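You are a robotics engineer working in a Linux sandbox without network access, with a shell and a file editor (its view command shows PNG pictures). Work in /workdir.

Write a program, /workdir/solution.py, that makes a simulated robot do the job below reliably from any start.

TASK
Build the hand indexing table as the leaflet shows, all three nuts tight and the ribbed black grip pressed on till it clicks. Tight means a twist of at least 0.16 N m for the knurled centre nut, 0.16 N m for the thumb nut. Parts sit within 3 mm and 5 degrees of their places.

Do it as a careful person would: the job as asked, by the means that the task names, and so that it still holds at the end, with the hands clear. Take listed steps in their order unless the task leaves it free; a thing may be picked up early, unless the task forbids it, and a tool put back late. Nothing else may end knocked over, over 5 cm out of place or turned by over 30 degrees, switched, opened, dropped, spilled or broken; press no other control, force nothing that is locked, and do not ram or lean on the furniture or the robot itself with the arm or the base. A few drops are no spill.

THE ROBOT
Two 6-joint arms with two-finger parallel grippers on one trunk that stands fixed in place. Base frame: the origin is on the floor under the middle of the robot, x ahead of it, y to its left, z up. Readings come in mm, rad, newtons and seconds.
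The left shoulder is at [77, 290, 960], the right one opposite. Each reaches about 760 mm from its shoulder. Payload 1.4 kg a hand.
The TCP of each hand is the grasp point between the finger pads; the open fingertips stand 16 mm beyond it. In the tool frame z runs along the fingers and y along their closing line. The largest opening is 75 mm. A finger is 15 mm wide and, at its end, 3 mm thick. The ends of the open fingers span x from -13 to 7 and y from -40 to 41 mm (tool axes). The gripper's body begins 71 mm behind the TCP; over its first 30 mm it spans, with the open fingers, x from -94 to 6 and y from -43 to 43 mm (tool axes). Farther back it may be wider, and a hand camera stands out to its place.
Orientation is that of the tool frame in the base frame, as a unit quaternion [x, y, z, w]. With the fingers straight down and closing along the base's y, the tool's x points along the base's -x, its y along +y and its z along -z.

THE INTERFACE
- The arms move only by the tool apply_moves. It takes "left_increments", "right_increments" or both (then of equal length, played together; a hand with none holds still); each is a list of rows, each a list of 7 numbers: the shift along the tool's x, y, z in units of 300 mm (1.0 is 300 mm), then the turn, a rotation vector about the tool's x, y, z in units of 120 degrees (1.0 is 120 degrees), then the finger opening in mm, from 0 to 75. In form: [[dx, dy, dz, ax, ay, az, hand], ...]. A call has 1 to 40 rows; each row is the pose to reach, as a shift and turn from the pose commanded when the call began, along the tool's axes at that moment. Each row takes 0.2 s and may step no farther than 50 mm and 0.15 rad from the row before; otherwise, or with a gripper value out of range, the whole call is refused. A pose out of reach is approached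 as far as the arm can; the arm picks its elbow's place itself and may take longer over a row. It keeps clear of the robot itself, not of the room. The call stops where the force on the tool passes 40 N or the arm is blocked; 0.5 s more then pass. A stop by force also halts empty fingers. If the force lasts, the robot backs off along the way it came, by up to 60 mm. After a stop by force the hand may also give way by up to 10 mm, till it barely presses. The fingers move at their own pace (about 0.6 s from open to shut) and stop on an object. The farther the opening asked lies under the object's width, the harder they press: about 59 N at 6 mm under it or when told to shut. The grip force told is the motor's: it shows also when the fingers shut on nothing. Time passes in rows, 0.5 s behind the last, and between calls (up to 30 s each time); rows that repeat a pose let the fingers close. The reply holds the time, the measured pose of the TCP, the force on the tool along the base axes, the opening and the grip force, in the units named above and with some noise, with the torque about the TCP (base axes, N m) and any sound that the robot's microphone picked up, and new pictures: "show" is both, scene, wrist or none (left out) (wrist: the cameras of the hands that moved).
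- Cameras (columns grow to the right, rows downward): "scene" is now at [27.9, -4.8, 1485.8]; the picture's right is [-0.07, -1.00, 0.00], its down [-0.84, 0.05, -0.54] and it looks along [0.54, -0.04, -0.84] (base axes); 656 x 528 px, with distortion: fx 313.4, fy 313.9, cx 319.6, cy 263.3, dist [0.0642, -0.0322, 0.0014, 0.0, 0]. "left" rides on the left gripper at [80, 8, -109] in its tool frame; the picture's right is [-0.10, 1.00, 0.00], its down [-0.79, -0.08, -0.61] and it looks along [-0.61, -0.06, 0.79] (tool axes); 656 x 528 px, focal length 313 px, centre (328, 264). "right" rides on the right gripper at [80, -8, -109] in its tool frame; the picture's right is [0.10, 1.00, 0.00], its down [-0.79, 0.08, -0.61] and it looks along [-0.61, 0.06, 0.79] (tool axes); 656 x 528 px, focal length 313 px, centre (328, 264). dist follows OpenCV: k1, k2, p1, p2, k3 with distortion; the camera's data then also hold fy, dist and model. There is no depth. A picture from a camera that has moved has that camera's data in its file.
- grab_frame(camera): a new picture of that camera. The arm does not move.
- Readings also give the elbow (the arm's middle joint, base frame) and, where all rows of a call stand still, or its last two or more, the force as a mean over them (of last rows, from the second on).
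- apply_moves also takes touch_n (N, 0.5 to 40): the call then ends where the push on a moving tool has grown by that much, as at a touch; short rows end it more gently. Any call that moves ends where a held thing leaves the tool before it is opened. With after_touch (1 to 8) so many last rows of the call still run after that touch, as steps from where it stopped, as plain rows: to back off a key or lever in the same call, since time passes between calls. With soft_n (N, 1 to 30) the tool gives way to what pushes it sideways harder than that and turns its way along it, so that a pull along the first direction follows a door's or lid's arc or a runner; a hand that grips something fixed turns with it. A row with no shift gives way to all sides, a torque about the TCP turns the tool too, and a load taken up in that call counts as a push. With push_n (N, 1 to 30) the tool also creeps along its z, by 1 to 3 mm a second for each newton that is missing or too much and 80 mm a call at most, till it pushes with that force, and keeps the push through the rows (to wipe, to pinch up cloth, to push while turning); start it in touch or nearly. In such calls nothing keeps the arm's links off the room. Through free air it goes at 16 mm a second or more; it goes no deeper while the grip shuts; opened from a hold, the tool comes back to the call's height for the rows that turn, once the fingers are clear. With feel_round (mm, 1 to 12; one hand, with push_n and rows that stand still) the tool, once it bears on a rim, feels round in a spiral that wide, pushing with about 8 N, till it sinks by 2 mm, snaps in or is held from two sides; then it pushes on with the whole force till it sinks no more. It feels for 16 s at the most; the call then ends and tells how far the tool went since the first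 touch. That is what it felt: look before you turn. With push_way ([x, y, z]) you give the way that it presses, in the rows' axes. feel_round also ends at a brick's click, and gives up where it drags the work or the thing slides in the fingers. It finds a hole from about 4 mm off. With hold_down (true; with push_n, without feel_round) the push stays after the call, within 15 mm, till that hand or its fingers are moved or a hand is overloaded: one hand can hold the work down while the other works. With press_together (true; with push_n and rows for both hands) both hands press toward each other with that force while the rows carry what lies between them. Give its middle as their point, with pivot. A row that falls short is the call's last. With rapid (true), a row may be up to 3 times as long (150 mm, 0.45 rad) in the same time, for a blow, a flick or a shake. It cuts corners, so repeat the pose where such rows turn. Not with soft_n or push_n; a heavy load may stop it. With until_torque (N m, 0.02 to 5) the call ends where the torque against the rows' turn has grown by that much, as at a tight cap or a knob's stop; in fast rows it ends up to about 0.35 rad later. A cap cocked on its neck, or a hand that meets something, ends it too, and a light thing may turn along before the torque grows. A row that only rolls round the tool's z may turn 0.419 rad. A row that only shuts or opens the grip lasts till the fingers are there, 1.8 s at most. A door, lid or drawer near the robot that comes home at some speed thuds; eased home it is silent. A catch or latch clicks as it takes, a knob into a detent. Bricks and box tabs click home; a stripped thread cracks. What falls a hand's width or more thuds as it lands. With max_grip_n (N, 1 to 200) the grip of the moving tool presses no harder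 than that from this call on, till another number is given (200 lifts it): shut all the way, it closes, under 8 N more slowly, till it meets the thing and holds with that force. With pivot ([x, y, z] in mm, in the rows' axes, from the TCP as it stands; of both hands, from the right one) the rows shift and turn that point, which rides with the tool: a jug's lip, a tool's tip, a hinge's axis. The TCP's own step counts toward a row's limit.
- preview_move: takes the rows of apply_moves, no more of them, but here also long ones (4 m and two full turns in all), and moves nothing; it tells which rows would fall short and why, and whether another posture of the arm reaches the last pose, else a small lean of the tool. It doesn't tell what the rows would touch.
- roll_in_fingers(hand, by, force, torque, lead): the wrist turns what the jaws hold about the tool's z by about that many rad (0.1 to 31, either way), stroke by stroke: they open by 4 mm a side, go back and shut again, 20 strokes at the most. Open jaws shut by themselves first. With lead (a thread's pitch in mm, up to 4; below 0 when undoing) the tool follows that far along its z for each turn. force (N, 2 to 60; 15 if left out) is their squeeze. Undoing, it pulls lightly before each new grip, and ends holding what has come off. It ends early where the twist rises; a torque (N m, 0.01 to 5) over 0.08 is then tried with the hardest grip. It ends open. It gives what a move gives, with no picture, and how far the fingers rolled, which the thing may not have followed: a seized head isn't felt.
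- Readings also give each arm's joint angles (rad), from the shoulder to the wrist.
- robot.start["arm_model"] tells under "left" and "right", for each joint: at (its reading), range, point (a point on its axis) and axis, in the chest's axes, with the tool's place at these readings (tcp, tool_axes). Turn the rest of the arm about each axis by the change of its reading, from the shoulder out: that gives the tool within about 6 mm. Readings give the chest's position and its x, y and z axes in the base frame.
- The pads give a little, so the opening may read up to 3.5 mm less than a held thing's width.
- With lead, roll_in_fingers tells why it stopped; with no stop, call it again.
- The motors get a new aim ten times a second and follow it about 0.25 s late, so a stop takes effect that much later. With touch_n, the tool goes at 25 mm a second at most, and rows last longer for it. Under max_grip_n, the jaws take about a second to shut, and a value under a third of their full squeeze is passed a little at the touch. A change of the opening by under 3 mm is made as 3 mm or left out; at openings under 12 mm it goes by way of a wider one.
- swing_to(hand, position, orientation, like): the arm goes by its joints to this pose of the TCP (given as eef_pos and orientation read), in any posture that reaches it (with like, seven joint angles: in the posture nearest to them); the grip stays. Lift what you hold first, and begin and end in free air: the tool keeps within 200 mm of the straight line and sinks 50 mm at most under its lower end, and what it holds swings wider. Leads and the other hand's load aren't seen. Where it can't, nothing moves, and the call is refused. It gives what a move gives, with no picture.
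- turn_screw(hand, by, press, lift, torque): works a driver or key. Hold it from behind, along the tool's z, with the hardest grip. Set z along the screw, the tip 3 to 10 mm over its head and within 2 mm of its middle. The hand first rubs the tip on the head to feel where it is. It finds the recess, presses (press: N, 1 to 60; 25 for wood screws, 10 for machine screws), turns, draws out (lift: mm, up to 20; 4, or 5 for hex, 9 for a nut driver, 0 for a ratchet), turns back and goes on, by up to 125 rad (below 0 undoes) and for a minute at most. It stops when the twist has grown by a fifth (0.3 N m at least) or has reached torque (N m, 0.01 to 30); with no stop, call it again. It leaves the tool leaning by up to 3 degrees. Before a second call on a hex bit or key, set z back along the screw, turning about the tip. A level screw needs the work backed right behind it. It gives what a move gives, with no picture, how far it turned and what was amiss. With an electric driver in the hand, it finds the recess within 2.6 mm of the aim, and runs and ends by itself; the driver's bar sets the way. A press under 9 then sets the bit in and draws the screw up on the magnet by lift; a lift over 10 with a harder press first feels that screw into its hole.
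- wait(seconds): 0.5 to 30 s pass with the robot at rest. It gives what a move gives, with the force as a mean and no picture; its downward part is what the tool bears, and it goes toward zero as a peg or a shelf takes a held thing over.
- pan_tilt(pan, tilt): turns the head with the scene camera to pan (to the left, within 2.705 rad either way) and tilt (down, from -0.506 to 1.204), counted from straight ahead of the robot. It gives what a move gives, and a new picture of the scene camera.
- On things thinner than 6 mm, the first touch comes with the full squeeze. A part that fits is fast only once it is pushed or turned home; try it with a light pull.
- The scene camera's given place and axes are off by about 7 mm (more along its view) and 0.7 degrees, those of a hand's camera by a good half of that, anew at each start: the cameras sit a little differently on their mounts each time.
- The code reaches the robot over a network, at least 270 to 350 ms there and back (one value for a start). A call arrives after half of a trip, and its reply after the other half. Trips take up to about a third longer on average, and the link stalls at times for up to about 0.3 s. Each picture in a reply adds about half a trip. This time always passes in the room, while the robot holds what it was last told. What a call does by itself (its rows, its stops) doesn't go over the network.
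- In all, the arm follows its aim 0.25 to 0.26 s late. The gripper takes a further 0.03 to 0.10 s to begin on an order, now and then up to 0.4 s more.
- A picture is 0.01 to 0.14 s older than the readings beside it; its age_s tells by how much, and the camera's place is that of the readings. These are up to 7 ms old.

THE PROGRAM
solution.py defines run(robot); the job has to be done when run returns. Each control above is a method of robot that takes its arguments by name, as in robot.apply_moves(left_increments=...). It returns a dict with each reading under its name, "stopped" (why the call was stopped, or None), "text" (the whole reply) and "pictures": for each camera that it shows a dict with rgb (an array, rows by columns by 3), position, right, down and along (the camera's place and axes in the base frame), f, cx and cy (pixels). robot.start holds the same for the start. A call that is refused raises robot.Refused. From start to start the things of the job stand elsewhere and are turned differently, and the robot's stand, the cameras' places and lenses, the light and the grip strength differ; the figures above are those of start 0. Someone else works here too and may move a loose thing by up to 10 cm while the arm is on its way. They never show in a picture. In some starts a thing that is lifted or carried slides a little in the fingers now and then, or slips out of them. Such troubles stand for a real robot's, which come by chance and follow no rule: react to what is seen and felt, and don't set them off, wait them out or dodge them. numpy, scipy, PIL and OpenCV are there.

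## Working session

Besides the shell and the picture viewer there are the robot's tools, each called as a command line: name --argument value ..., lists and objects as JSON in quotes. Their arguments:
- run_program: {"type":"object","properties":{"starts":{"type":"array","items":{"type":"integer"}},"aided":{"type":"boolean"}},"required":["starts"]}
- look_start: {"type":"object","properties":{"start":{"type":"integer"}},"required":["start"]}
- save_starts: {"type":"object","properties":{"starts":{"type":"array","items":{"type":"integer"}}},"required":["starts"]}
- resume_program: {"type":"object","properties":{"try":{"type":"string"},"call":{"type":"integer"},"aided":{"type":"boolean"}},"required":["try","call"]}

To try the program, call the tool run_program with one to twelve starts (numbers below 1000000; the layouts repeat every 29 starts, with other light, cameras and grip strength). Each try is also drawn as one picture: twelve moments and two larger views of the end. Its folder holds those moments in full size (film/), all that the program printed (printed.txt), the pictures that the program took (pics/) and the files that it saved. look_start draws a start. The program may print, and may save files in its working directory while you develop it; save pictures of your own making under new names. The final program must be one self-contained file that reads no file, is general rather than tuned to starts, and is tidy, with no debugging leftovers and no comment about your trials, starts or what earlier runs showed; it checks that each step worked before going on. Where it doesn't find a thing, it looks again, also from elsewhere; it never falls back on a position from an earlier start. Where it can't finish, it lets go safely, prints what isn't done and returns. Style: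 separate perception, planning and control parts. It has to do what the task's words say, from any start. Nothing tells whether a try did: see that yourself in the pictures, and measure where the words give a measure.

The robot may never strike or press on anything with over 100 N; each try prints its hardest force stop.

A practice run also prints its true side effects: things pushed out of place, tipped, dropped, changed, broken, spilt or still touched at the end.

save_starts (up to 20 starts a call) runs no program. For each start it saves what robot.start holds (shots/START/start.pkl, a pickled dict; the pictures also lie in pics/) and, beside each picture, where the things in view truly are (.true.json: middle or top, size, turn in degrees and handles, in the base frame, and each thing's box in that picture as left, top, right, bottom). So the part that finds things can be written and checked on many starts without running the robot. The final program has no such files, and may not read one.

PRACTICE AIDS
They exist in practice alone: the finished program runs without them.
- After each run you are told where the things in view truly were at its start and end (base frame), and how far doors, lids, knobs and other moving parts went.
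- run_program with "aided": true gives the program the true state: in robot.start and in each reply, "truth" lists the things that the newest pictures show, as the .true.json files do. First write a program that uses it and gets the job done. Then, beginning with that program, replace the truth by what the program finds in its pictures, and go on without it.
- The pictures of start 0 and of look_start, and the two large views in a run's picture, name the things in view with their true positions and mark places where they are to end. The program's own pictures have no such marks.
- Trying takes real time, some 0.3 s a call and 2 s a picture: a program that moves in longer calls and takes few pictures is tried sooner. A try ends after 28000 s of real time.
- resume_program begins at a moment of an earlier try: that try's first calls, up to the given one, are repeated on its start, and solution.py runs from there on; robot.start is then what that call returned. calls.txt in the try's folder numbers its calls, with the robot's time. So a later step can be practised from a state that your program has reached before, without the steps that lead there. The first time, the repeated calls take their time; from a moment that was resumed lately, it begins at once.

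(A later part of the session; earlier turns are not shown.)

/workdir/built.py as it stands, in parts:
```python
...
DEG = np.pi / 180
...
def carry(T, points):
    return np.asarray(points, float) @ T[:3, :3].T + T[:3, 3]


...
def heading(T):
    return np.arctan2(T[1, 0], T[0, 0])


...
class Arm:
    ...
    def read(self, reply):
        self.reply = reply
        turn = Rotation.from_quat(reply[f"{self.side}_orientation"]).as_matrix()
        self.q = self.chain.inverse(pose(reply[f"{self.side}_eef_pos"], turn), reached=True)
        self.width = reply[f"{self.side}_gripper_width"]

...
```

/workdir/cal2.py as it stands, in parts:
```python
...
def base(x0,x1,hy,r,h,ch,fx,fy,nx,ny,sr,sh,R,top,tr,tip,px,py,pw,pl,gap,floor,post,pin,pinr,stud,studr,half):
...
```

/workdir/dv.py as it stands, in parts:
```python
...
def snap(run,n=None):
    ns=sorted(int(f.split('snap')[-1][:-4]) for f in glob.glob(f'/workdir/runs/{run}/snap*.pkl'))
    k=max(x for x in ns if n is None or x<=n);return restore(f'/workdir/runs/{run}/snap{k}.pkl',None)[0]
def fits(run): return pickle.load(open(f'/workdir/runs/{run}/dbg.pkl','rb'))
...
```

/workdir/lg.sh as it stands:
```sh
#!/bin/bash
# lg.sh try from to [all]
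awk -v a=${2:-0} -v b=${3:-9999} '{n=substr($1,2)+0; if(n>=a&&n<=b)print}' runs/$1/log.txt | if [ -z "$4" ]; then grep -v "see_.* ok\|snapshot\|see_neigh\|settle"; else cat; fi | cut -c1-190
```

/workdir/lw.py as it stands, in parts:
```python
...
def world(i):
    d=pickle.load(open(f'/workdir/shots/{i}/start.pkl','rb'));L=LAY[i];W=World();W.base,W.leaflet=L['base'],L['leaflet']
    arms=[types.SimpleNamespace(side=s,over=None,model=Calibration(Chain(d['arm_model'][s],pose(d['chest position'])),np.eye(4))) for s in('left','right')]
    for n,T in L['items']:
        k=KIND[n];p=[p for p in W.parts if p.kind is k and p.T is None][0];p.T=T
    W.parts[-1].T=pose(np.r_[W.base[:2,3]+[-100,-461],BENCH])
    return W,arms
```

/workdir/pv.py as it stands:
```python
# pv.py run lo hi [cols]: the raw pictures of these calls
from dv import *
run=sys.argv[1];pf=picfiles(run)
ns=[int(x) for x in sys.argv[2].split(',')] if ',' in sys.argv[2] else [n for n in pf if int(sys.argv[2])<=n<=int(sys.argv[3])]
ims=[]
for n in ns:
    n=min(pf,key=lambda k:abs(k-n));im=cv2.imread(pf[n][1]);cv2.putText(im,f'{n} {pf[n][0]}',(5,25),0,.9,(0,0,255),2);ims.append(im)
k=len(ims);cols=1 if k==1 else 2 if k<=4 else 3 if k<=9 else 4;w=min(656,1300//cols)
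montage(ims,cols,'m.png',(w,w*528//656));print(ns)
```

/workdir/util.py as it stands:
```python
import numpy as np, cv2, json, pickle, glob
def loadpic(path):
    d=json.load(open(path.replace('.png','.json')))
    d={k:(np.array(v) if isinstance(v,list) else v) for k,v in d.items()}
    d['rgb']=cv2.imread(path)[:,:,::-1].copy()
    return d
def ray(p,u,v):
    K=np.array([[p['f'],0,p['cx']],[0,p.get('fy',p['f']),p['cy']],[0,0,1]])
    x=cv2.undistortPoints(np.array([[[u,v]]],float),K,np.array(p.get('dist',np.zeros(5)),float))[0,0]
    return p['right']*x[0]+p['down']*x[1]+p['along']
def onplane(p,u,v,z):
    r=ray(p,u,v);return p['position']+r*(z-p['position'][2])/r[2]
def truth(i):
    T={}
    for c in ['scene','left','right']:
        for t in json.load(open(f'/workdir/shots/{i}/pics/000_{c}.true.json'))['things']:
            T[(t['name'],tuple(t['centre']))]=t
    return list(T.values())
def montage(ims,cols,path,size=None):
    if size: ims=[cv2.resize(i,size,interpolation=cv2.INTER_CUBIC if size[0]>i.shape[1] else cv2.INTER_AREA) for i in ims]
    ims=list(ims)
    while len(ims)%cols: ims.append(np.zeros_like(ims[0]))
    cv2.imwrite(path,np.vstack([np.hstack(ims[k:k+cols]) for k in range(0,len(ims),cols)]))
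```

```bash
cd /workdir && ./lg.sh 037_start125 400 520 all | grep -v "see_base\|travel\|settle\|snapshot" | cut -c1-160 | head -70; cat src/fx_hunt.py
```

```text
[401] see_load right thumb nut ok sup [0.67 0.68] n 100 d [-0.06 -0.04  0.02  0.57  2.5   0.14] cam moved [0. 0. 0.] 0.1s
[402] TROUBLE let go on purpose
[408] see_part right hand grip+ ok sup [0.41 0.41] n 659 d [ 2.8  -1.27  0.99 -1.01 -0.1  -0.53] cam moved [ 0.05 -0.32 -0.32] 0.3s
[408] see_part right worm's cradle ok sup [0.66 0.66] n 501 d [ 2.33  2.54  0.29  0.26 -0.27 -4.15] cam moved [0.07 0.06 0.06] 0.3s
[410] see_part right hand grip+ ok sup [0.48 0.48] n 564 d [-1.42 -2.41  1.04 -1.26  0.12 -0.44] cam moved [-0.03 -0.62 -0.63] 0.4s
[410] see_part right worm's cradle ok sup [0.62 0.62] n 543 d [ 4.25 -1.07 -0.02  0.06 -0.17  4.41] cam moved [-0.06  0.05  0.01] 0.3s
[412] see_part right hand grip+ ok sup [0.51 0.51] n 565 d [ 0.47 -0.97 -0.26 -0.72  0.16  0.58] cam moved [-0.09 -0.18  0.12] 0.4s
[412] see_part right worm's cradle ok sup [0.66 0.66] n 721 d [ 1.41 -0.94 -0.01  0.26 -0.31 -0.19] cam moved [0.04 0.1  0.03] 0.4s
[412]    spot 0.95 [ 433. -250.  753.]
[412]    hunt [ 433. -250.  753.] 54 [([247.03, 0.6], [0.64, 0.56, 0.57]), ([135.78, 0.59], [0.67, 0.46, 0.51]), ([94.6, 0.43], [0.44, 0.42, 0.33])]
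[412]    FOUND thumb nut 0.60 [ 434. -249.  751.] down [0. 0. 1.] perched tilt 23
[414] see_perched right thumb nut ok sup [0.54] n 196 d [-1.06 -0.29 -1.   -0.75 -0.36 -0.19] cam moved [0. 0. 0.] 0.1s
[414] see_part right thumb nut ok sup [0.54] n 196 d [-1.06 -0.29 -1.   -0.75 -0.36 -0.19] cam moved [0. 0. 0.] 0.1s
[414] see_part right hand grip+ ok sup [0.51 0.51] n 547 d [ 2.52 -2.    0.15 -1.18  0.3  -0.99] cam moved [-0.29 -0.41  0.06] 0.4s
[414] == thumb nut right STAGE lean 16 t 1136.6
[416] see_perched right thumb nut ok sup [0.47] n 154 d [ 1.41 -3.23 -1.9   0.5   2.33 -0.67] cam moved [0. 0. 0.] 0.1s
[416] see_part right thumb nut ok sup [0.47] n 154 d [ 1.41 -3.23 -1.9   0.5   2.33 -0.67] cam moved [0. 0. 0.] 0.1s
[420] apply_moves {'stopped': 'stopped in row 4 (right hand): the held thing left the tool; the commanded pose is now the measured one'}
[420] TROUBLE the right arm stopped: stopped in row 4 (right hand): the held thing left the tool; the commanded pose is now the measured one
[424] see_part right hand grip+ ok sup [0.41 0.41] n 628 d [-1.75 -2.25 -0.12 -0.32 -0.22  0.45] cam moved [ 0.09 -0.17 -0.04] 0.4s
[426] see_part right hand grip+ ok sup [0.37 0.37] n 578 d [ 0.04 -0.05  0.23 -0.2  -0.09 -1.15] cam moved [ 0.01 -0.06 -0.09] 0.4s
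[428] see_part right hand grip+ ok sup [0.43 0.43] n 561 d [-2.18  1.83 -0.33 -0.04  0.02  0.82] cam moved [ 0.06 -0.08  0.08] 0.4s
[428]    spot 0.95 [ 432. -250.  752.]
[428]    hunt [ 432. -250.  752.] 54 [([266.15, 0.62], [0.65, 0.57, 0.6]), ([264.92, 0.62], [0.65, 0.57, 0.6]), ([175.61, 0.61], [0.62, 0.61, 0.6])]
[428]    FOUND thumb nut 0.62 [ 432. -248.  752.] down [0. 0. 1.] perched tilt 25
[430] see_perched right thumb nut NO sup [0.82] n 23 d [ 0.72  0.58  0.49 -0.1   0.69  0.07] cam moved [0. 0. 0.] 0.1s
[430] see_part right thumb nut NO sup [0.82] n 23 d [ 0.72  0.58  0.49 -0.1   0.69  0.07] cam moved [0. 0. 0.] 0.1s
[430] see_perched right thumb nut NO sup [0.82] n 23 d [ 0.72  0.58  0.49 -0.1   0.69  0.07] cam moved [0. 0. 0.] 0.1s
[430] see_part right thumb nut NO sup [0.82] n 23 d [ 0.72  0.58  0.49 -0.1   0.69  0.07] cam moved [0. 0. 0.] 0.1s
[430] TROUBLE it isn't where it was
[432] see_part right hand grip+ ok sup [0.39 0.39] n 630 d [ 2.77 -1.34  0.47 -0.37 -0.01 -0.08] cam moved [-0.01 -0.12 -0.17] 0.4s
[434] see_part right hand grip+ ok sup [0.38 0.38] n 579 d [ 0.31  0.5   0.57 -0.11  0.06 -1.22] cam moved [-0.04 -0.05 -0.16] 0.4s
[436] see_part right hand grip+ ok sup [0.41 0.41] n 561 d [-1.95  1.68 -0.03 -0.    0.07  1.27] cam moved [ 0.04 -0.06  0.  ] 0.4s
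[436]    spot 0.94 [ 430. -249.  753.]
[436]    hunt [ 430. -249.  753.] 54 [([264.55, 0.62], [0.62, 0.58, 0.62]), ([188.87, 0.64], [0.63, 0.63, 0.64]), ([136.36, 0.59], [0.69, 0.42, 0.5])]
[436]    FOUND thumb nut 0.62 [ 432. -248.  751.] down [0. 0. 1.] perched tilt 25
[438] see_perched right thumb nut NO sup [0.71] n 30 d [-1.26 -1.1   0.37 -2.13 -0.23 -0.03] cam moved [0. 0. 0.] 0.1s
[438] see_part right thumb nut NO sup [0.71] n 30 d [-1.26 -1.1   0.37 -2.13 -0.23 -0.03] cam moved [0. 0. 0.] 0.1s
[438] see_perched right thumb nut NO sup [0.71] n 30 d [-1.26 -1.1   0.37 -2.13 -0.23 -0.03] cam moved [0. 0. 0.] 0.1s
[438] see_part right thumb nut NO sup [0.71] n 30 d [-1.26 -1.1   0.37 -2.13 -0.23 -0.03] cam moved [0. 0. 0.] 0.1s
[438] TROUBLE it isn't where it was
[440] see_part right hand grip+ ok sup [0.4 0.4] n 630 d [-0.99  0.65  0.53 -0.4  -0.05 -0.01] cam moved [ 0.   -0.15 -0.18] 0.4s
[442] see_part right hand grip+ ok sup [0.4 0.4] n 577 d [-1.35 -2.5   0.73 -0.24  0.18  0.04] cam moved [-0.01  0.01 -0.21] 0.4s
[444] see_part right hand grip+ ok sup [0.42 0.42] n 561 d [-1.7  -3.61 -0.48 -0.03  0.02 -0.13] cam moved [0.07 0.1  0.11] 0.4s
[444]    spot 0.95 [ 432. -245.  753.]
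[444]    hunt [ 432. -245.  753.] 54 [([259.04, 0.62], [0.64, 0.56, 0.61]), ([256.59, 0.62], [0.64, 0.56, 0.6]), ([137.23, 0.61], [0.69, 0.4, 0.52])]
[444]    FOUND thumb nut 0.62 [ 432. -248.  751.] down [0. 0. 1.] perched tilt 24
[446] see_perched right thumb nut ok sup [0.58] n 206 d [ 1.45  0.72 -1.37 -3.01 -1.94 -0.26] cam moved [0. 0. 0.] 0.1s
[446] see_part right thumb nut ok sup [0.58] n 206 d [ 1.45  0.72 -1.37 -3.01 -1.94 -0.26] cam moved [0. 0. 0.] 0.1s
[446] see_part right hand grip+ ok sup [0.52 0.52] n 481 d [ 1.37  3.52  0.25  0.1  -0.55 -1.43] cam moved [ 0.1  -0.07 -0.13] 0.3s
[448] TROUBLE it isn't where it was
[450] see_part right hand grip+ ok sup [0.41 0.41] n 631 d [-0.79 -2.   -0.1  -0.33 -0.17  1.84] cam moved [ 0.06 -0.16 -0.05] 0.4s
[452] see_part right hand grip+ ok sup [0.39 0.39] n 577 d [-1.79 -2.73  0.99 -0.31  0.04 -0.42] cam moved [ 0.04 -0.01 -0.28] 0.4s
[454] see_part right hand grip+ ok sup [0.42 0.42] n 561 d [ 0.49 -0.81  0.01 -0.02  0.1   0.22] cam moved [-0.04  0.03 -0.02] 0.3s
[454]    spot 0.94 [ 433. -245.  753.]
[454]    hunt [ 433. -245.  753.] 54 [([261.37, 0.61], [0.63, 0.59, 0.58]), ([140.45, 0.6], [0.71, 0.43, 0.49]), ([103.51, 0.45], [0.45, 0.46, 0.34])]
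[454]    FOUND thumb nut 0.61 [ 432. -248.  752.] down [0. 0. 1.] perched tilt 24
[456] see_perched right thumb nut ok sup [0.59] n 206 d [-1.65 -0.79 -0.94  2.49  2.71 -0.53] cam moved [0. 0. 0.] 0.1s
[456] see_part right thumb nut ok sup [0.59] n 206 d [-1.65 -0.79 -0.94  2.49  2.71 -0.53] cam moved [0. 0. 0.] 0.1s
[456] see_part right hand grip+ ok sup [0.51 0.51] n 483 d [-1.83 -0.15  0.25  0.16 -0.52 -1.33] cam moved [ 0.15  0.01 -0.08] 0.4s
[458] TROUBLE it isn't where it was
[460] see_part right hand grip+ ok sup [0.39 0.39] n 631 d [ 1.03  0.54  0.58 -0.32  0.02  1.29] cam moved [-0.01 -0.12 -0.16] 0.3s
[462] see_part right hand grip+ ok sup [0.39 0.39] n 579 d [ 0.34  0.55  1.07 -0.22 -0.02 -0.63] cam moved [ 0.06 -0.01 -0.28] 0.4s
[464] see_part right hand grip+ ok sup [0.43 0.43] n 562 d [-1.2  -3.45 -0.69 -0.05 -0.02  0.71] cam moved [0.06 0.08 0.17] 0.3s
[464]    spot 0.94 [ 432. -245.  753.]
[464]    hunt [ 432. -245.  753.] 54 [([263.16, 0.61], [0.63, 0.58, 0.6]), ([262.98, 0.62], [0.63, 0.59, 0.6]), ([183.67, 0.63], [0.62, 0.65, 0.61])]
[464]    FOUND thumb nut 0.61 [ 432. -248.  751.] down [0. 0. 1.] perched tilt 24
[466] see_perched right thumb nut ok sup [0.56] n 204 d [ 1.86  1.1  -1.08 -1.82 -3.11 -0.28] cam moved [0. 0. 0.] 0.1s
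[466] see_part right thumb nut ok sup [0.56] n 204 d [ 1.86  1.1  -1.08 -1.82 -3.11 -0.28] cam moved [0. 0. 0.] 0.1s
[466] see_part right hand grip+ ok sup [0.55 0.55] n 481 d [ 1.    2.46  0.38  0.16 -0.63 -1.5 ] cam moved [ 0.18  0.04 -0.13] 0.3s


# ======================================================================================
# Perception IV: a part that has fallen may lie in any way, and on other things
# ======================================================================================

Shot = namedtuple("Shot", "view others depth maps")
Find = namedtuple("Find", "sureness T")


def is_new(point, others, distance):
    return all(np.linalg.norm((point - other)[:2]) > distance for other in others)


class Hunt:
    """Looks for one lost part in a few pictures together."""

    def __init__(self, part, world):
        self.part, self.shape, self.size, self.world, self.shots = part, part.shape, part.shape.size, world, []

    def add(self, view, others):
        """Takes in a picture, with the known bodies in its camera's frame."""
        depth, explained = view.backdrop(others)
        own = view.colours[..., [COLOURS.index(colour) for colour in set(self.shape.colours)]].max(-1)
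        rays = view.rays(np.moveaxis(np.indices(depth.shape)[::-1], 0, -1)) @ view.T[:3, :3].T
        beneath = view.T[:3, 3] + rays * (BENCH + 15 - view.T[2, 3]) / np.minimum(rays[..., 2:], -0.01)
        gain = (own - explained) * self.world.on_bench(beneath)
        wide = 0.8 * np.median(self.size) * view.f / (1.2 * (view.T[2, 3] - BENCH))
        gain = cv2.GaussianBlur(gain, (0, 0), 1.0) - np.maximum(cv2.GaussianBlur(gain, (0, 0), wide), 0)
        self.shots.append(Shot(view, others, depth, np.dstack([gain, np.minimum(own, explained)])))

    def gain(self, points):
        """How much better than the known things the part would explain the colours at sets of points in the room:
        about -1 to 1. Places where both explain them count little."""
        total = 0
        for view, _, depth, maps in self.shots:
            ahead = carry(inv(view.T), points)
            pixels = view.project(ahead)
            u, v = np.moveaxis(np.clip(pixels + 0.5, 0, view.size - 1).astype(int), -1, 0)
            seen = view.shows(pixels) & (depth[v, u] > ahead[..., 2] - 5)
            total = total + (maps[v, u] * seen[..., None]).mean(-2) / len(self.shots)
        return total[..., 0] / (1 - 0.8 * total[..., 1])

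    @cached_property
    def points(self):
        """Points spread through the part, most of them just under its edges."""
        random, probes = np.random.default_rng(0), self.shape.probes
        a, b = probes[random.integers(len(probes), size=(2, 600))]
        points = a + (b - a) * (0.02 + 0.5 * random.random((600, 1)) ** 3)
        return points[self.shape.distance(points) < 0][:100]

    def guesses(self, centre, radius, count):
        """(score, pose) at which the part's colours suit the pictures, bred from so many random ones; best first."""
        if len(self.shots) == 0:
            return []
        random, middle = np.random.default_rng(0), self.shape.middle
        places = np.mgrid[-radius:radius:4, -radius:radius:4, 6:100:8].reshape(3, -1).T + [*centre[:2], BENCH]
        places = places[self.world.on_bench(places)]
        weights = np.maximum(self.gain(places[:, None]), 0) ** 3 * np.exp((BENCH - places[:, 2]) / 40)
        if not weights.any():
            return []
        at = places[random.choice(len(places), count, p=weights / weights.sum())]
        R, rows = Rotation.random(count, random).as_matrix(), np.arange(count)
        for scale in np.geomspace(1, 0.12, 28):
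            steps = scale * random.standard_normal((2, count, 12, 3)) * (np.arange(12) > 0)[:, None]
            turned, moved = rot(0.5 * steps[0]) @ R[:, None], at[:, None] + 0.16 * self.size.max() * steps[1]
            points = (self.points - middle) @ turned.transpose(0, 1, 3, 2)
            lowest = BENCH + 0.5 - points[..., 2].min(-1)
            moved[..., 2] = np.maximum(moved[..., 2], lowest)
            scores = self.gain(points + moved[:, :, None]) - 0.002 * (moved[..., 2] - lowest)
            R, at, score = (values[rows, scores.argmax(1)] for values in (turned, moved, scores))
        return [(score[k], pose(at[k] - R[k] @ middle, R[k])) for k in np.argsort(-score)]

    def flat_guesses(self, centre, radius):
        """The poses on the bench that suit the colours best, for each picture and each way of lying."""
        for view, others, _, _ in self.shots:
            hidden = view.cover(others)
            for rest in self.part.stander.rests:
                found = search(view, self.shape, rest.T, rest.yaws, centre[:2] - radius, centre[:2] + radius, hidden, 1)
                yield from (T for score, T in found if score > 0.3)

    def spots(self, centre, radius):
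        """A few points round a centre at which something unknown like the part shows."""
        found = []
        for score, T in self.guesses(centre, radius, 300):
            point = carry(T, self.shape.middle)
            if score > 0.2 and is_new(point, found, self.size.max()) and self.world.on_bench(point):
                log('   spot %.2f' % score, point.round(0))
                found.append(point)
        return found[:3]

    def refine(self, T, shift, turn):
        """A pose that is uncertain by some mm and degrees, fitted to the edges of all pictures; and these fits."""
        cov, fits = spread(np.eye(3), shift, turn), []
        for view, others, _, _ in self.shots:
            guess = inv(view.T) @ T
            both = cov + model_noise(guess, 0.006) + spread(np.eye(3), 0.9, 0.6)
            reach = np.clip(np.sqrt(np.trace(cov[:3, :3]) / 3) * view.f / max(guess[2, 3], 50), 4, 14)
            fits.append(locate(view, self.shape, guess, both, others, reach))
            gain = cov @ np.linalg.inv(both)
            T = T @ from_twist(gain @ to_twist(inv(guess) @ fits[-1].T))
            cov = cov - gain @ (both - fits[-1].cov) @ gain.T
        return T, fits

    def borne(self, T):
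        """Whether the part would lie flat on the bench at a pose, or else touch a known thing."""
        trial = copy(self.part)
        trial.put(T, 6)
        return not trial.perched or self.world.touches(self.part, T)

    def judge(self, T, fits):
        """About how many edges a pose explains, and how sure it is."""
        supports = sorted(fit.support / self.part.kind.crispness for fit in fits if fit.count > 40)
        if len(supports) < 2 or carry(T, self.shape.corners)[:, 2].min() < BENCH - 5:
            return 0, 0
        colour, weight = ramp(self.gain(carry(T, self.points)), 0.02, 0.3), 1 if self.borne(T) else 0.55
        edges = sum((fit.support - 0.15) * fit.count for fit in fits)
        return weight * colour * edges, weight * colour ** 0.5 * np.mean(supports[-2:])

    def find(self, spot, likely=()):
        """The pose near a spot that suits all pictures best; likely ones are tried besides the guesses."""
        def distinct(poses, count):
            kept, centre = [], pose(self.shape.middle)
            for T in poses:
                gaps = (apart(nearest(T @ self.part.stander.same, other) @ centre, other @ centre) for other in kept)
                if len(kept) < count and all(distance > 5 or angle > 14 * DEG for distance, angle in gaps):
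                    kept.append(T)
            return kept

        def ranked(found):
            return sorted(found, key=lambda pair: -self.judge(*pair)[0])

        radius = 25 + self.size.max() / 3
        guesses = self.guesses(spot, radius, 400)
        starts = distinct([T for score, T in guesses if score > max(0.1, 0.6 * guesses[0][0])], 45)
        starts += self.flat_guesses(spot, radius)
        rough = ranked([self.refine(T, max(3, self.size.max() / 16), 10) for T in starts]
                       + [self.refine(T, 2.5, 4) for T in likely])
        exact = ranked(self.refine(self.refine(T, 2, 6)[0], 0.7, 2) for T in distinct([T for T, _ in rough], 8))
        log('   hunt', spot.round(0), len(starts), [(np.round(self.judge(*e), 2).tolist(), [round(float(f.support), 2) for f in e[1]]) for e in exact[:3]])
        return Find(self.judge(*exact[0])[1], exact[0][0]) if exact else Find(0, None)
```

```bash
cd /workdir && export OMP_NUM_THREADS=1 OPENBLAS_NUM_THREADS=1 && ./lg.sh 037_start133 376 404 all | grep -v "see_base\|travel" | cut -c1-170 | head -30; python3 pv.py 037_start133 404,406,410,412,414,420 && cp m.png m1.png; python3 pv.py 037_start125 416,430,446,448
```

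```text
[376] see_load right hand grip ok sup [0.62 0.62] n 301 d [ 0.1   1.14 -0.44 -1.28  0.34 -0.26] cam moved [0. 0. 0.] 0.2s
[377] TROUBLE let go on purpose
[380] snapshot find
[383] see_part right worm's cradle ok sup [0.71 0.71] n 688 d [ 2.55  0.41 -0.29  0.18 -0.15 -0.43] cam moved [0.04 0.04 0.07] 0.4s
[385] see_part right worm's cradle ok sup [0.69 0.69] n 559 d [ 0.04  0.03 -0.26  0.34  0.01 -0.05] cam moved [0.02 0.1  0.12] 0.4s
[387] see_part right worm's cradle ok sup [0.68 0.68] n 681 d [-0.29 -0.15 -0.44  0.07 -0.01 -0.09] cam moved [-0.02  0.03  0.07] 0.4s
[387]    spot 0.28 [565. -74. 762.]
[393] see_part right worm's cradle ok sup [0.69 0.69] n 606 d [ 0.06 -3.4   0.36 -0.33  0.08 -0.85] cam moved [ 0.02  0.07 -0.13] 0.4s
[393]    hunt [565. -74. 762.] 4 [([29.81, 0.2], [0.24, 0.45, 0.17]), ([24.15, 0.18], [0.27, 0.4, 0.14]), ([15.33, 0.13], [0.25, 0.42, 0.15])]
[395]    spot 0.84 [586. 312. 777.]
[395]    spot 0.68 [547. 290. 830.]
[395]    spot 0.58 [ 522. -264.  767.]
[395]    spot 0.57 [416. 338. 770.]
[395]    spot 0.56 [650. 340. 761.]
[395]    spot 0.43 [396.  36. 799.]
[395]    spot 0.43 [ 333. -416.  770.]
[395]    spot 0.42 [ 482. -181.  763.]
[395]    spot 0.38 [ 502. -118.  772.]
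[395]    spot 0.38 [384. 308. 829.]
[395]    spot 0.31 [575. 203. 767.]
[395]    spot 0.30 [578. 255. 766.]
[395]    spot 0.27 [569. 100. 766.]
[395]    spot 0.26 [571. 157. 770.]
[395]    spot 0.21 [ 467. -235.  851.]
[402]    spot 0.70 [583. 305. 767.]
[402]    spot 0.57 [581. 264. 764.]
[402]    spot 0.32 [623. 318. 775.]
[402]    hunt [583. 305. 767.] 45 [([169.92, 0.43], [0.27, 0.4, 0.46]), ([163.7, 0.4], [0.24, 0.32, 0.48]), ([143.31, 0.38], [0.22, 0.45, 0.31])]
[402]    hunt [581. 264. 764.] 45 [([215.65, 0.5], [0.26, 0.47, 0.53]), ([195.05, 0.49], [0.21, 0.5, 0.47]), ([184.45, 0.42], [0.24, 0.33, 0.51])]
[402]    FOUND hand grip 0.50 [579. 306. 773.] down [-0. -0. -1.] perched tilt 39
[404, 406, 410, 412, 414, 420]
[416, 430, 446, 448]
```

View /workdir/m1.png

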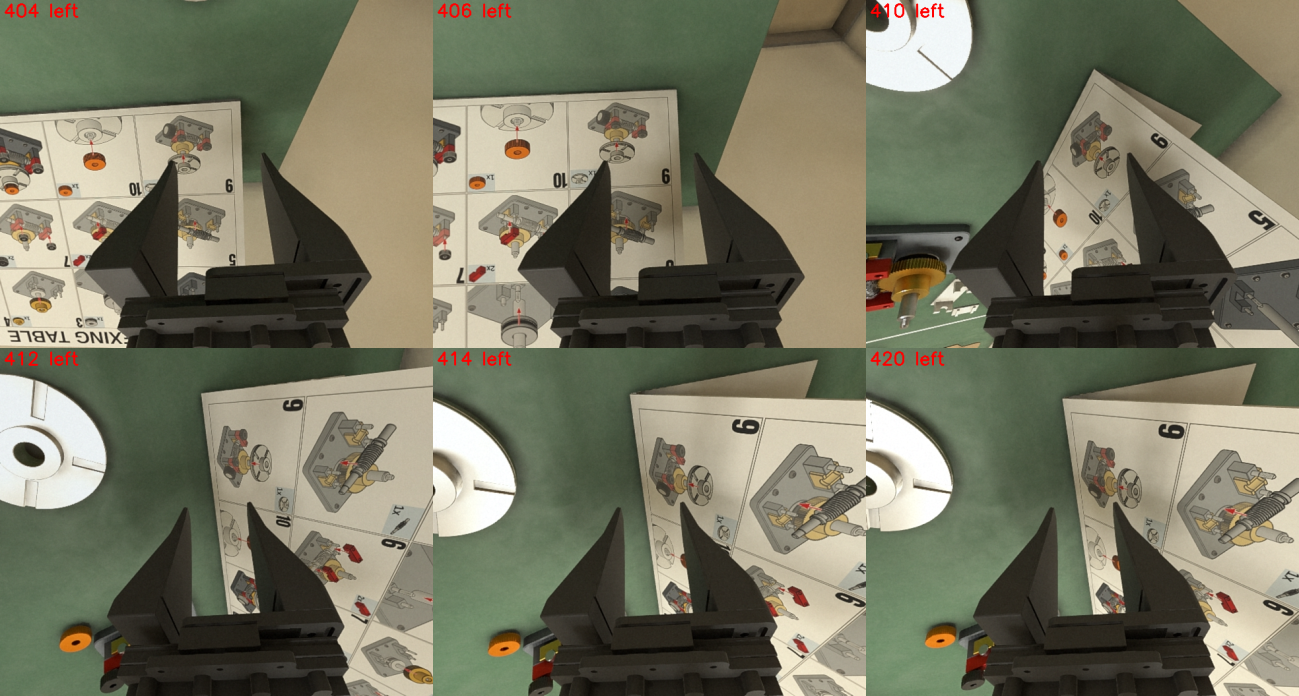

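View /workdir/m.png

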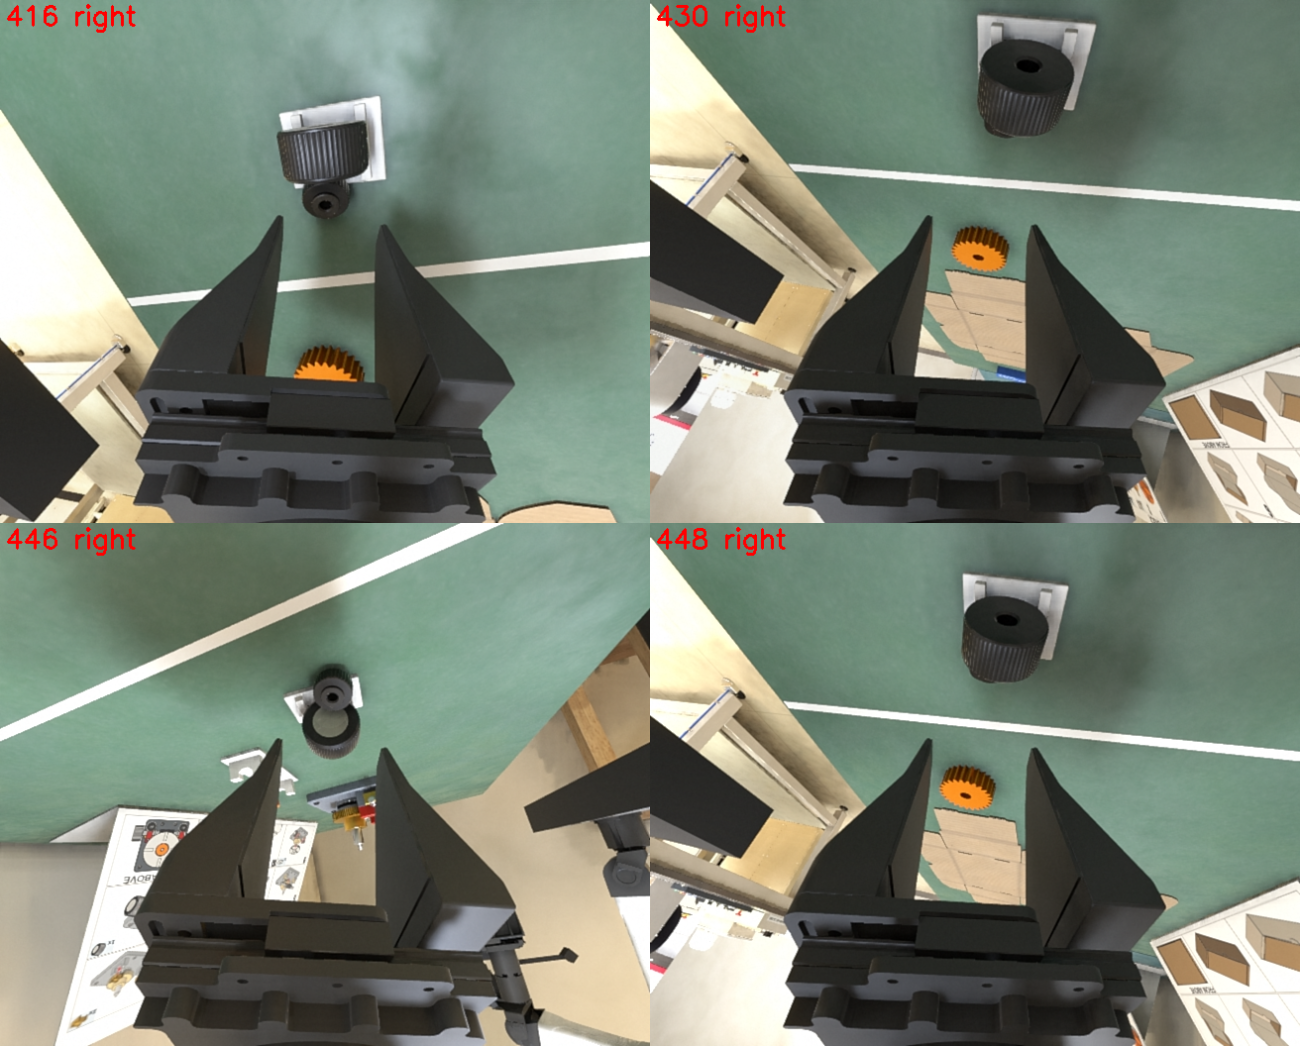

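```bash
cd /workdir && export OMP_NUM_THREADS=1 OPENBLAS_NUM_THREADS=1 && cat > cl.py <<'EOF'
# cl.py run lo hi side: the calls and readings
from dv import *
run,lo,hi,side=sys.argv[1],int(sys.argv[2]),int(sys.argv[3]),sys.argv[4]
F,R=fits(run);calls=[c for c in R if c[0]!='preview_move'];n0=int(open(f'runs/{run}/calls.txt').read().split('\n')[-2].split()[0])-len(calls)
for k,(n,a,r) in enumerate(calls):
    if lo<=n0+k+1<=hi and side+'_eef_pos' in r:
        rows=a.get(side+'_increments',[[0]*7]);print(n0+k+1,len(rows),(np.array(rows[-1])*[300,300,300,120,120,120,1]).round(1),{x:y for x,y in a.items() if 'incre' not in x},r[side+'_eef_pos'],'F',r[side+'_wrist_force'],r[side+'_wrist_torque'],'w',r[side+'_gripper_width'],r[side+'_grasp_force'],(r['stopped'] or '')[:20])
EOF
python3 cl.py 037_start128 652 663 left; ./lg.sh 037_start124 655 690; python3 cl.py 037_start124 662 672 right;  ./lg.sh 037_start125 362 392; python3 cl.py 037_start125 368 377 left; grep -n "def backdrop" -A22 src/c_vision.py
```

```text
653 4 [ 2.7  1.7  9.2 -0.4  1.4  0.6  0. ] {} [553.5, 171.9, 857.7] F [-0.8, 1.0, 1.4] [-0.14, -0.16, 0.01] w 30.3 39.9 
655 20 [ -3.7   2.6   1.1  40.4  -1.1 135.9   0. ] {'max_grip_n': 31} [556.9, 174.8, 857.4] F [-0.7, -0.3, -1.1] [0.13, 0.36, 0.08] w 30.6 31.2 
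656 2 [-3.6  2.4 -8.1 -0.9  0.1  0.   0. ] {} [557.5, 173.4, 858.0] F [4.5, 0.1, -0.3] [-0.01, 0.01, 0.02] w 30.6 31.6 
657 4 [-3.1  1.  -5.9  0.4  0.  -0.   0. ] {} [557.0, 173.3, 858.2] F [-3.6, 0.6, -4.1] [-0.06, -0.18, 0.03] w 30.3 30.6 
658 1 [ 1.9  0.6  3.7 -0.5  0.2  0.3  0. ] {} [557.9, 173.4, 858.3] F [1.2, 0.1, 0.3] [0.0, 0.04, 0.05] w 30.3 30.9 
659 2 [ 0.4 -0.6  2.8  0.7 -0.3 -0.2  0. ] {} [557.6, 174.1, 857.9] F [-5.7, 0.5, -2.3] [-0.1, -0.21, 0.02] w 30.3 31.3 
660 4 [ 0.6 -0.6  0.2  0.2  0.1  0.1 39. ] {} [561.6, 173.1, 861.4] F [0.7, -0.7, 0.1] [-0.04, -0.05, 0.02] w 39.4 0.3 
661 2 [ -2.9   3.5 -10.5  -0.8   0.2  -0.5  39. ] {} [567.2, 172.4, 860.4] F [-1.5, -0.4, 0.3] [-0.01, 0.01, 0.05] w 52.7 0.1 stopped in row 2 (le
662 18 [ -8.4 -13.8 -16.1 -23.4   1.6 -86.4  39. ] {} [548.1, 176.6, 874.6] F [2.3, -0.1, -0.8] [0.01, 0.0, -0.01] w 39.1 0.1 
[655]    turn 0.0 lag [ 0.2  1.1 -1.7  1.3  0.4  0.7] w 30.9 27.9
[656]    height 1.0 sag 2.6
[658]    turn 0.03 lag [ 0.2  0.9 -1.3  1.   0.5  0.8] w 30.0 26.3
[659]    height 0.6 sag 2.0
[661]    turn 0.07 lag [ 0.1  0.6 -0.9  0.7  0.7  0.9] w 30.9 28.5
[662]    height 0.6 sag 1.6
[664]    turn 0.06 lag [-0.   0.6 -0.8  0.7  0.4  0.6] w 30.0 27.2
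[665]    height -0.5 sag 1.3
[667]    turn 0.05 lag [-0.1  0.6 -1.2  1.   0.3  0.5] w 30.9 27.4
[668]    height -1.7 sag 1.6
[670] apply_moves {'stopped': 'stopped in row 21 (right hand): the held thing left the tool; the commanded pose is now the measured one'}
[670]    turn inf lag [0. 0. 0. 0. 0. 0.] w 0.0 38.8
[670] TROUBLE the fingers have come off it and are 0.0 mm apart
[672]    stroke right 19
[673]   travel right 1 off 1.3
[681]    twists [0.18, 0.29]
[685]    seat centre nut -0.5929272358334305
[686]   travel right 1 off 1.8
[687]    plate turned 0.6
[688]   travel right 1 off 1.0
662 2 [-0.1  0.4 -1.3 -0.7  0.5 -0.6 41. ] {} [499.8, -23.0, 851.8] F [0.2, 0.4, -0.3] [-0.04, 0.01, -0.02] w 40.8 0.0 
663 19 [  -8.8    1.     6.   -46.2   -2.9 -126.4   41. ] {} [508.0, -27.3, 851.8] F [-4.3, -2.1, -1.2] [0.04, -0.05, -0.03] w 40.8 0.0 
664 21 [ -6.    8.1   0.9  47.2   3.2 126.8   0. ] {'max_grip_n': 31} [499.1, -21.9, 852.1] F [1.2, 1.0, -1.0] [-0.01, 0.05, 0.06] w 30.0 27.2 
665 2 [ 0.5  0.9 -1.8 -0.6  0.2 -0.4 41. ] {} [498.8, -22.3, 850.7] F [-0.3, -0.1, 0.3] [0.01, -0.01, -0.04] w 41.1 0.0 
666 19 [  -9.6    0.5    5.9  -46.5   -2.8 -126.4   41. ] {} [507.1, -27.7, 851.8] F [-2.6, -1.9, -0.3] [0.0, -0.06, -0.02] w 41.1 0.0 
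667 21 [ -6.    8.1   0.9  47.2   3.2 126.8   0. ] {'max_grip_n': 31} [499.0, -21.8, 851.0] F [-3.3, -1.8, -0.4] [-0.01, -0.01, 0.05] w 30.9 27.4 
668 2 [ 1.1  1.  -0.6 -0.5  0.1 -0.4 41. ] {} [498.8, -23.0, 849.5] F [0.4, 0.9, -0.2] [0.01, 0.01, -0.02] w 40.8 0.0 
669 19 [ -10.4    0.4    4.   -46.7   -2.8 -126.3   41. ] {} [507.6, -27.8, 853.4] F [-2.3, -2.6, -1.0] [-0.01, -0.03, -0.03] w 40.8 0.1 
670 21 [ -6.    8.1   0.9  47.2   3.2 126.8   0. ] {'max_grip_n': 31} [481.2, -11.5, 851.3] F [-2.6, -1.8, -0.9] [0.0, -0.03, -0.05] w 0.0 38.8 stopped in row 21 (r
671 4 [ 0.  0.  0. -0.  0. -0. 41.] {} [482.1, -11.5, 852.0] F [0.6, 0.3, 0.4] [0.02, 0.0, 0.0] w 40.5 0.1 
672 5 [ -6.6  -1.4 -22.3   0.2  -0.5  -0.   41. ] {} [482.2, -12.5, 874.5] F [-0.5, 0.0, 0.2] [-0.01, -0.01, 0.02] w 40.5 0.1 
[363]    turn 0.06 lag [ 0.1 -0.7  0.7 -0.6  0.1 -0.5] w 23.4 34.2
[364]    height 1.5 sag -0.5
[366]    turn 0.03 lag [ 0.1 -0.6  0.7 -0.6  0.  -0.3] w 23.7 35.0
[367]    height -0.5 sag -1.4
[369]    turn 0.06 lag [ 0.  -0.6  0.8 -0.8  0.1 -0.3] w 23.4 35.2
[370]    height 0.2 sag -1.1
[372]    turn 0.1 lag [ 0.2 -0.5  0.4 -0.1  0.4 -1.3] w 23.4 32.4
[373]    height -0.7 sag -1.2
[375] apply_moves {'stopped': 'stopped in row 23 (left hand): the held thing left the tool; the commanded pose is now the measured one'}
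[375]    turn inf lag [0. 0. 0. 0. 0. 0.] w 0.0 45.5
[375] TROUBLE the fingers have come off it and are 0.0 mm apart
[377]    stroke left 27
[378]   travel left 1 off 6.0
[387]    twists [0.13, 0.21, 0.33]
[391]    seat thumb nut -0.21996921660368426
[392]   travel left 1 off 2.1
368 27 [  1.5  -6.4   0.6   1.    0.1 164.7  34. ] {} [443.4, 116.4, 813.5] F [1.2, 0.0, -0.3] [0.02, 0.05, -0.03] w 33.9 0.0 
369 29 [   3.9   -5.5   -2.5   -1.     0.6 -164.2    0. ] {'max_grip_n': 38} [446.0, 110.6, 815.0] F [2.0, -0.7, 1.0] [0.03, 0.1, 0.06] w 23.4 35.2 
370 2 [-0.1  0.1  0.7  0.5 -0.2 -0.3 34. ] {} [446.6, 111.2, 815.7] F [-0.4, 0.3, 0.1] [0.02, 0.01, -0.01] w 34.5 0.0 
371 27 [  2.5  -6.4   1.9   1.1   0.2 164.6  34. ] {} [442.5, 116.2, 812.0] F [0.4, -0.5, -0.7] [-0.02, 0.01, -0.01] w 34.5 0.1 
372 29 [   3.9   -5.5   -2.5   -1.     0.6 -164.2    0. ] {'max_grip_n': 38} [446.2, 111.2, 813.7] F [0.0, -0.8, 0.1] [-0.05, -0.11, 0.1] w 23.4 32.4 
373 2 [ 0.5 -0.1  1.9  0.1 -0.4 -1.5 34. ] {} [446.9, 112.2, 814.8] F [-0.7, 0.3, 1.0] [0.02, 0.0, 0.02] w 34.2 0.0 
374 27 [  2.1  -6.2   0.1   1.5  -0.4 165.7  34. ] {} [443.4, 116.5, 812.5] F [-1.6, 1.0, 0.4] [0.0, -0.02, -0.01] w 34.2 0.0 
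375 29 [   3.9   -5.5   -2.5   -1.     0.6 -164.2    0. ] {'max_grip_n': 38} [454.1, 99.8, 816.1] F [0.6, -2.7, -0.4] [0.0, 0.02, 0.0] w 0.0 45.5 stopped in row 23 (l
376 4 [ 0.  0.  0.  0.  0.  0. 34.] {} [454.2, 97.8, 815.0] F [-0.1, 0.4, -0.4] [-0.01, -0.02, 0.0] w 33.9 0.1 
377 7 [ -2.1   3.4 -39.5  -0.4  -0.8   0.3  34. ] {} [455.6, 100.0, 850.2] F [-0.4, 0.3, 0.6] [0.0, -0.01, -0.01] w 33.9 0.0 
96:    def backdrop(self, bodies):
97-        """For each pixel how far off the nearest body is, and how well its colour, or else the bench's, shows there."""
98-        depth, explained = np.full(self.rgb.shape[:2], np.inf), self.colours[..., 0].copy()
99-        for shape, T in bodies:
100-            back, colours = inv(T), np.array([COLOURS.index(colour) for colour in shape.colours])
101-            for pixels in np.array_split(np.argwhere(self.cover([(shape, T)], 0)), 30):
102-                distance, solid = shape.cast(back[:3, 3], self.rays(pixels[:, ::-1]) @ back[:3, :3].T)
103-                nearer = distance < depth[tuple(pixels.T)]
104-                v, u = pixels[nearer].T
105-                depth[v, u] = distance[nearer]
106-                explained[v, u] = 1 if shape is LEAFLET else self.colours[v, u, colours[solid[nearer]]]
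107-        return depth, explained
108-
109-
110-def template(view, shape, T):
111-    """Points on a body with the colour each should show, and points of the bench round it."""
112-    outline = view.project(carry(T, shape.corners))
113-    step = max(0.7, np.sqrt(cv2.contourArea(cv2.convexHull(outline.astype(np.float32))) / 130),
114-               np.sqrt(np.prod(np.ptp(outline, axis=0)) / 1200))
115-    blur = round(1.6 / step)
116-    low, high = outline.min(0) - (blur + 2.5) * step, outline.max(0) + (blur + 3) * step
117-    pixels = np.stack(np.meshgrid(*(np.arange(a, b, step) for a, b in zip(low, high))), -1)
118-    rays, back = view.rays(pixels).reshape(-1, 3), inv(T)
```

```bash
cd /workdir && grep -l until_torque *.py src_old/* src_bak*/* 2>/dev/null | head; grep -h "until_torque" x*.py src_old/*.py src_bak_0830/*.py | head; for r in runs/03[5-7]*; do awk '/ turn /{t=$3} /twists/{print t, $0}' $r/log.txt; done | awk '{print ($1=="inf")?"inf":($1>0.11)?"felt":"no"}' | sort | uniq -c; grep -c "come off" runs/03[5-7]*/log.txt | awk -F: '{s+=$2} END{print s}'; cat ed.py
```

```text
     91 felt
      4 inf
      3 no
4
def edit(name,*pairs):
    import glob
    p=sorted(glob.glob(f"/workdir/src/{name}_*.py"))[0];s=open(p).read()
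    for a,b in zip(pairs[::2],pairs[1::2]):
        if isinstance(a,tuple):
            i=s.index(a[0]);j=s.index(a[1],i) if a[1] else len(s);s=s[:i]+b+s[j:]
        else:
            assert s.count(a)==1,(s.count(a),a);s=s.replace(a,b)
    open(p,'w').write(s)
```

```bash
cd /workdir && export OMP_NUM_THREADS=1 OPENBLAS_NUM_THREADS=1 && cat > t39.py <<'EOF'
from dv import *
for r in sorted(glob.glob('runs/03[5-7]*')):
    run=r[5:]
    try: J=snap(run,60)
    except Exception as e: print(run,e);continue
    tj=sorted(glob.glob(r+'/pics/*.true.json'))
    L=J.world.leaflet;print(run,carry(L,[96,0,133]).round(0),'%.1f'%(heading(L)/DEG),'base',J.world.base[:2,3].round(0))
EOF
python3 t39.py; ls runs/037_start133 | grep -v "^o0\|snap"; python3 - <<'EOF'
import pickle
d=pickle.load(open('/workdir/leaf29.pkl','rb'));print(type(d),len(d));print(d if len(str(d))<3000 else str(d)[:3000])
EOF
```

```text
035_start100 [712. 130. 873.] -2.7 base [442. 121.]
035_start101 [776.   4. 873.] 2.6 base [498.  13.]
035_start102 [727. 101. 873.] 3.7 base [461.  68.]
035_start103 [780.  -5. 873.] -2.8 base [509.  79.]
035_start104 [684. 115. 873.] -1.9 base [470.  24.]
035_start105 [775. -38. 873.] 4.5 base [496.  15.]
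035_start106 [737.  76. 873.] -3.4 base [461.  16.]
035_start107 [785.  44. 873.] -6.3 base [507.  88.]
035_start108 [780.  64. 873.] 4.6 base [509. 122.]
035_start109 [786. 232. 873.] 0.7 base [566. 119.]
035_start110 [841.  66. 873.] 9.9 base [565.  10.]
035_start111 [795. 174. 873.] 2.0 base [501. 124.]
036_start112 [817. 171. 873.] -3.9 base [547. 110.]
036_start113 [687. 141. 873.] 2.4 base [451. 170.]
036_start114 [762. -85. 873.] -1.2 base [482.  13.]
036_start115 [709.  82. 873.] 8.9 base [462. -24.]
036_start116 [803.  80. 873.] 2.1 base [560.  17.]
036_start117 [738.  58. 873.] -4.1 base [463. -20.]
036_start118 [722. 151. 873.] 6.6 base [435. 125.]
036_start119 [735.  89. 873.] -3.8 base [453. 117.]
036_start120 [842.  62. 873.] 2.8 base [548. 119.]
036_start121 [718.  65. 873.] 5.3 base [459. 182.]
036_start122 [833. 110. 873.] 3.3 base [552.  82.]
036_start123 [726.  52. 873.] -3.0 base [472.  67.]
037_start124 [773. -78. 873.] 4.5 base [524. -18.]
037_start125 [761.  71. 873.] 14.6 base [497.  69.]
037_start126 [809. -91. 873.] 2.0 base [544.  26.]
037_start127 [792. 217. 873.] 0.1 base [553. 115.]
037_start128 [800. 176. 873.] 8.2 base [540. 175.]
037_start129 [726. 128. 873.] -2.7 base [456. 118.]
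037_start130 [777.  24. 873.] 3.3 base [499.  29.]
037_start131 [727.  91. 873.] 3.9 base [456.  62.]
037_start132 [793.   8. 873.] -2.1 base [514.  96.]
037_start133 [672. 108. 873.] -3.1 base [454.  25.]
037_start134 [782. -17. 873.] 4.6 base [501.  33.]
037_start135 [730.  78. 873.] -4.2 base [455.  18.]
calls.txt
dbg.pkl
film
film.png
log.txt
pics
printed.txt
solution.py
<class 'dict'> 29
{0: array([[ 9.99819314e-01, -1.90089422e-02,  0.00000000e+00,
         7.05486039e+02],
       [ 1.90089422e-02,  9.99819314e-01,  0.00000000e+00,
         8.20799491e+01],
       [ 0.00000000e+00,  0.00000000e+00,  1.00000000e+00,
         7.40000000e+02],
       [ 0.00000000e+00,  0.00000000e+00,  0.00000000e+00,
         1.00000000e+00]]), 14: array([[ 9.97982871e-01, -6.34837647e-02,  0.00000000e+00,
         6.82293035e+02],
       [ 6.34837647e-02,  9.97982871e-01,  0.00000000e+00,
         2.38553962e+01],
       [ 0.00000000e+00,  0.00000000e+00,  1.00000000e+00,
         7.40000000e+02],
       [ 0.00000000e+00,  0.00000000e+00,  0.00000000e+00,
         1.00000000e+00]]), 17: array([[ 9.99004560e-01,  4.46081653e-02,  0.00000000e+00,
         5.63194454e+02],
       [-4.46081653e-02,  9.99004560e-01,  0.00000000e+00,
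         1.17702160e+02],
       [ 0.00000000e+00,  0.00000000e+00,  1.00000000e+00,
         7.40000000e+02],
       [ 0.00000000e+00,  0.00000000e+00,  0.00000000e+00,
         1.00000000e+00]]), 2: array([[ 9.95262741e-01, -9.72217880e-02,  0.00000000e+00,
         6.56678258e+02],
       [ 9.72217880e-02,  9.95262741e-01,  0.00000000e+00,
         1.39559676e+02],
       [ 0.00000000e+00,  0.00000000e+00,  1.00000000e+00,
         7.40000000e+02],
       [ 0.00000000e+00,  0.00000000e+00,  0.00000000e+00,
         1.00000000e+00]]), 1: array([[ 9.96479404e-01,  8.38379236e-02,  0.00000000e+00,
         6.12004597e+02],
       [-8.38379236e-02,  9.96479404e-01,  0.00000000e+00,
         4.41112556e+01],
       [ 0.00000000e+00,  0.00000000e+00,  1.00000000e+00,
         7.40000000e+02],
       [ 0.00000000e+00,  0.00000000e+00,  0.00000000e+00,
         1.00000000e+00]]), 3: array([[ 9.99215229e-01,  3.96096679e-02,  0.00000000e+00,
         6.38935915e+02],
       [-3.96096679e-02,  9.99215229e-01,  0.00000000e+00,
         9.47337088e+01],
       [ 0.00000000e+00,  0.00000000e+00,  1.00000000e+00,
         7.40000000e+02],
       [ 0.00000000e+00,  0.00000000e+00,  0.00000000e+00,
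         1.00000000e+00]]), 5: array([[ 9.96962717e-01, -7.78802943e-02,  0.00000000e+00,
         6.21885335e+02],
       [ 7.78802943e-02,  9.96962717e-01,  0.00000000e+00,
         2.81527097e+01],
       [ 0.00000000e+00,  0.00000000e+00,  1.00000000e+00,
         7.40000000e+02],
       [ 0.00000000e+00,  0.00000000e+00,  0.00000000e+00,
         1.00000000e+00]]), 7: array([[ 9.99003487e-01,  4.46321907e-02,  0.00000000e+00,
         6.19826510e+02],
       [-4.46321907e-02,  9.99003487e-01,  0.00000000e+00,
         6.78040607e+01],
       [ 0.00000000e+00,  0.00000000e+00,  1.00000000e+00,
         7.40000000e+02],
       [ 0.00000000e+00,  0.00000000e+00,  0.00000000e+00,
         1.00000000e+00]]), 10: array([[ 9.99366512e-01, -3.55889596e-02,  0.00000000e+00,
         7.08718854e+02],
       [ 3.55889596e-02,  9.99366512e-01,  0.00000000e+00,
        -1.20800411e+02],
       [ 0.00000000e+00,  0.00000000e+00,  1.00000000e+00,
    
```

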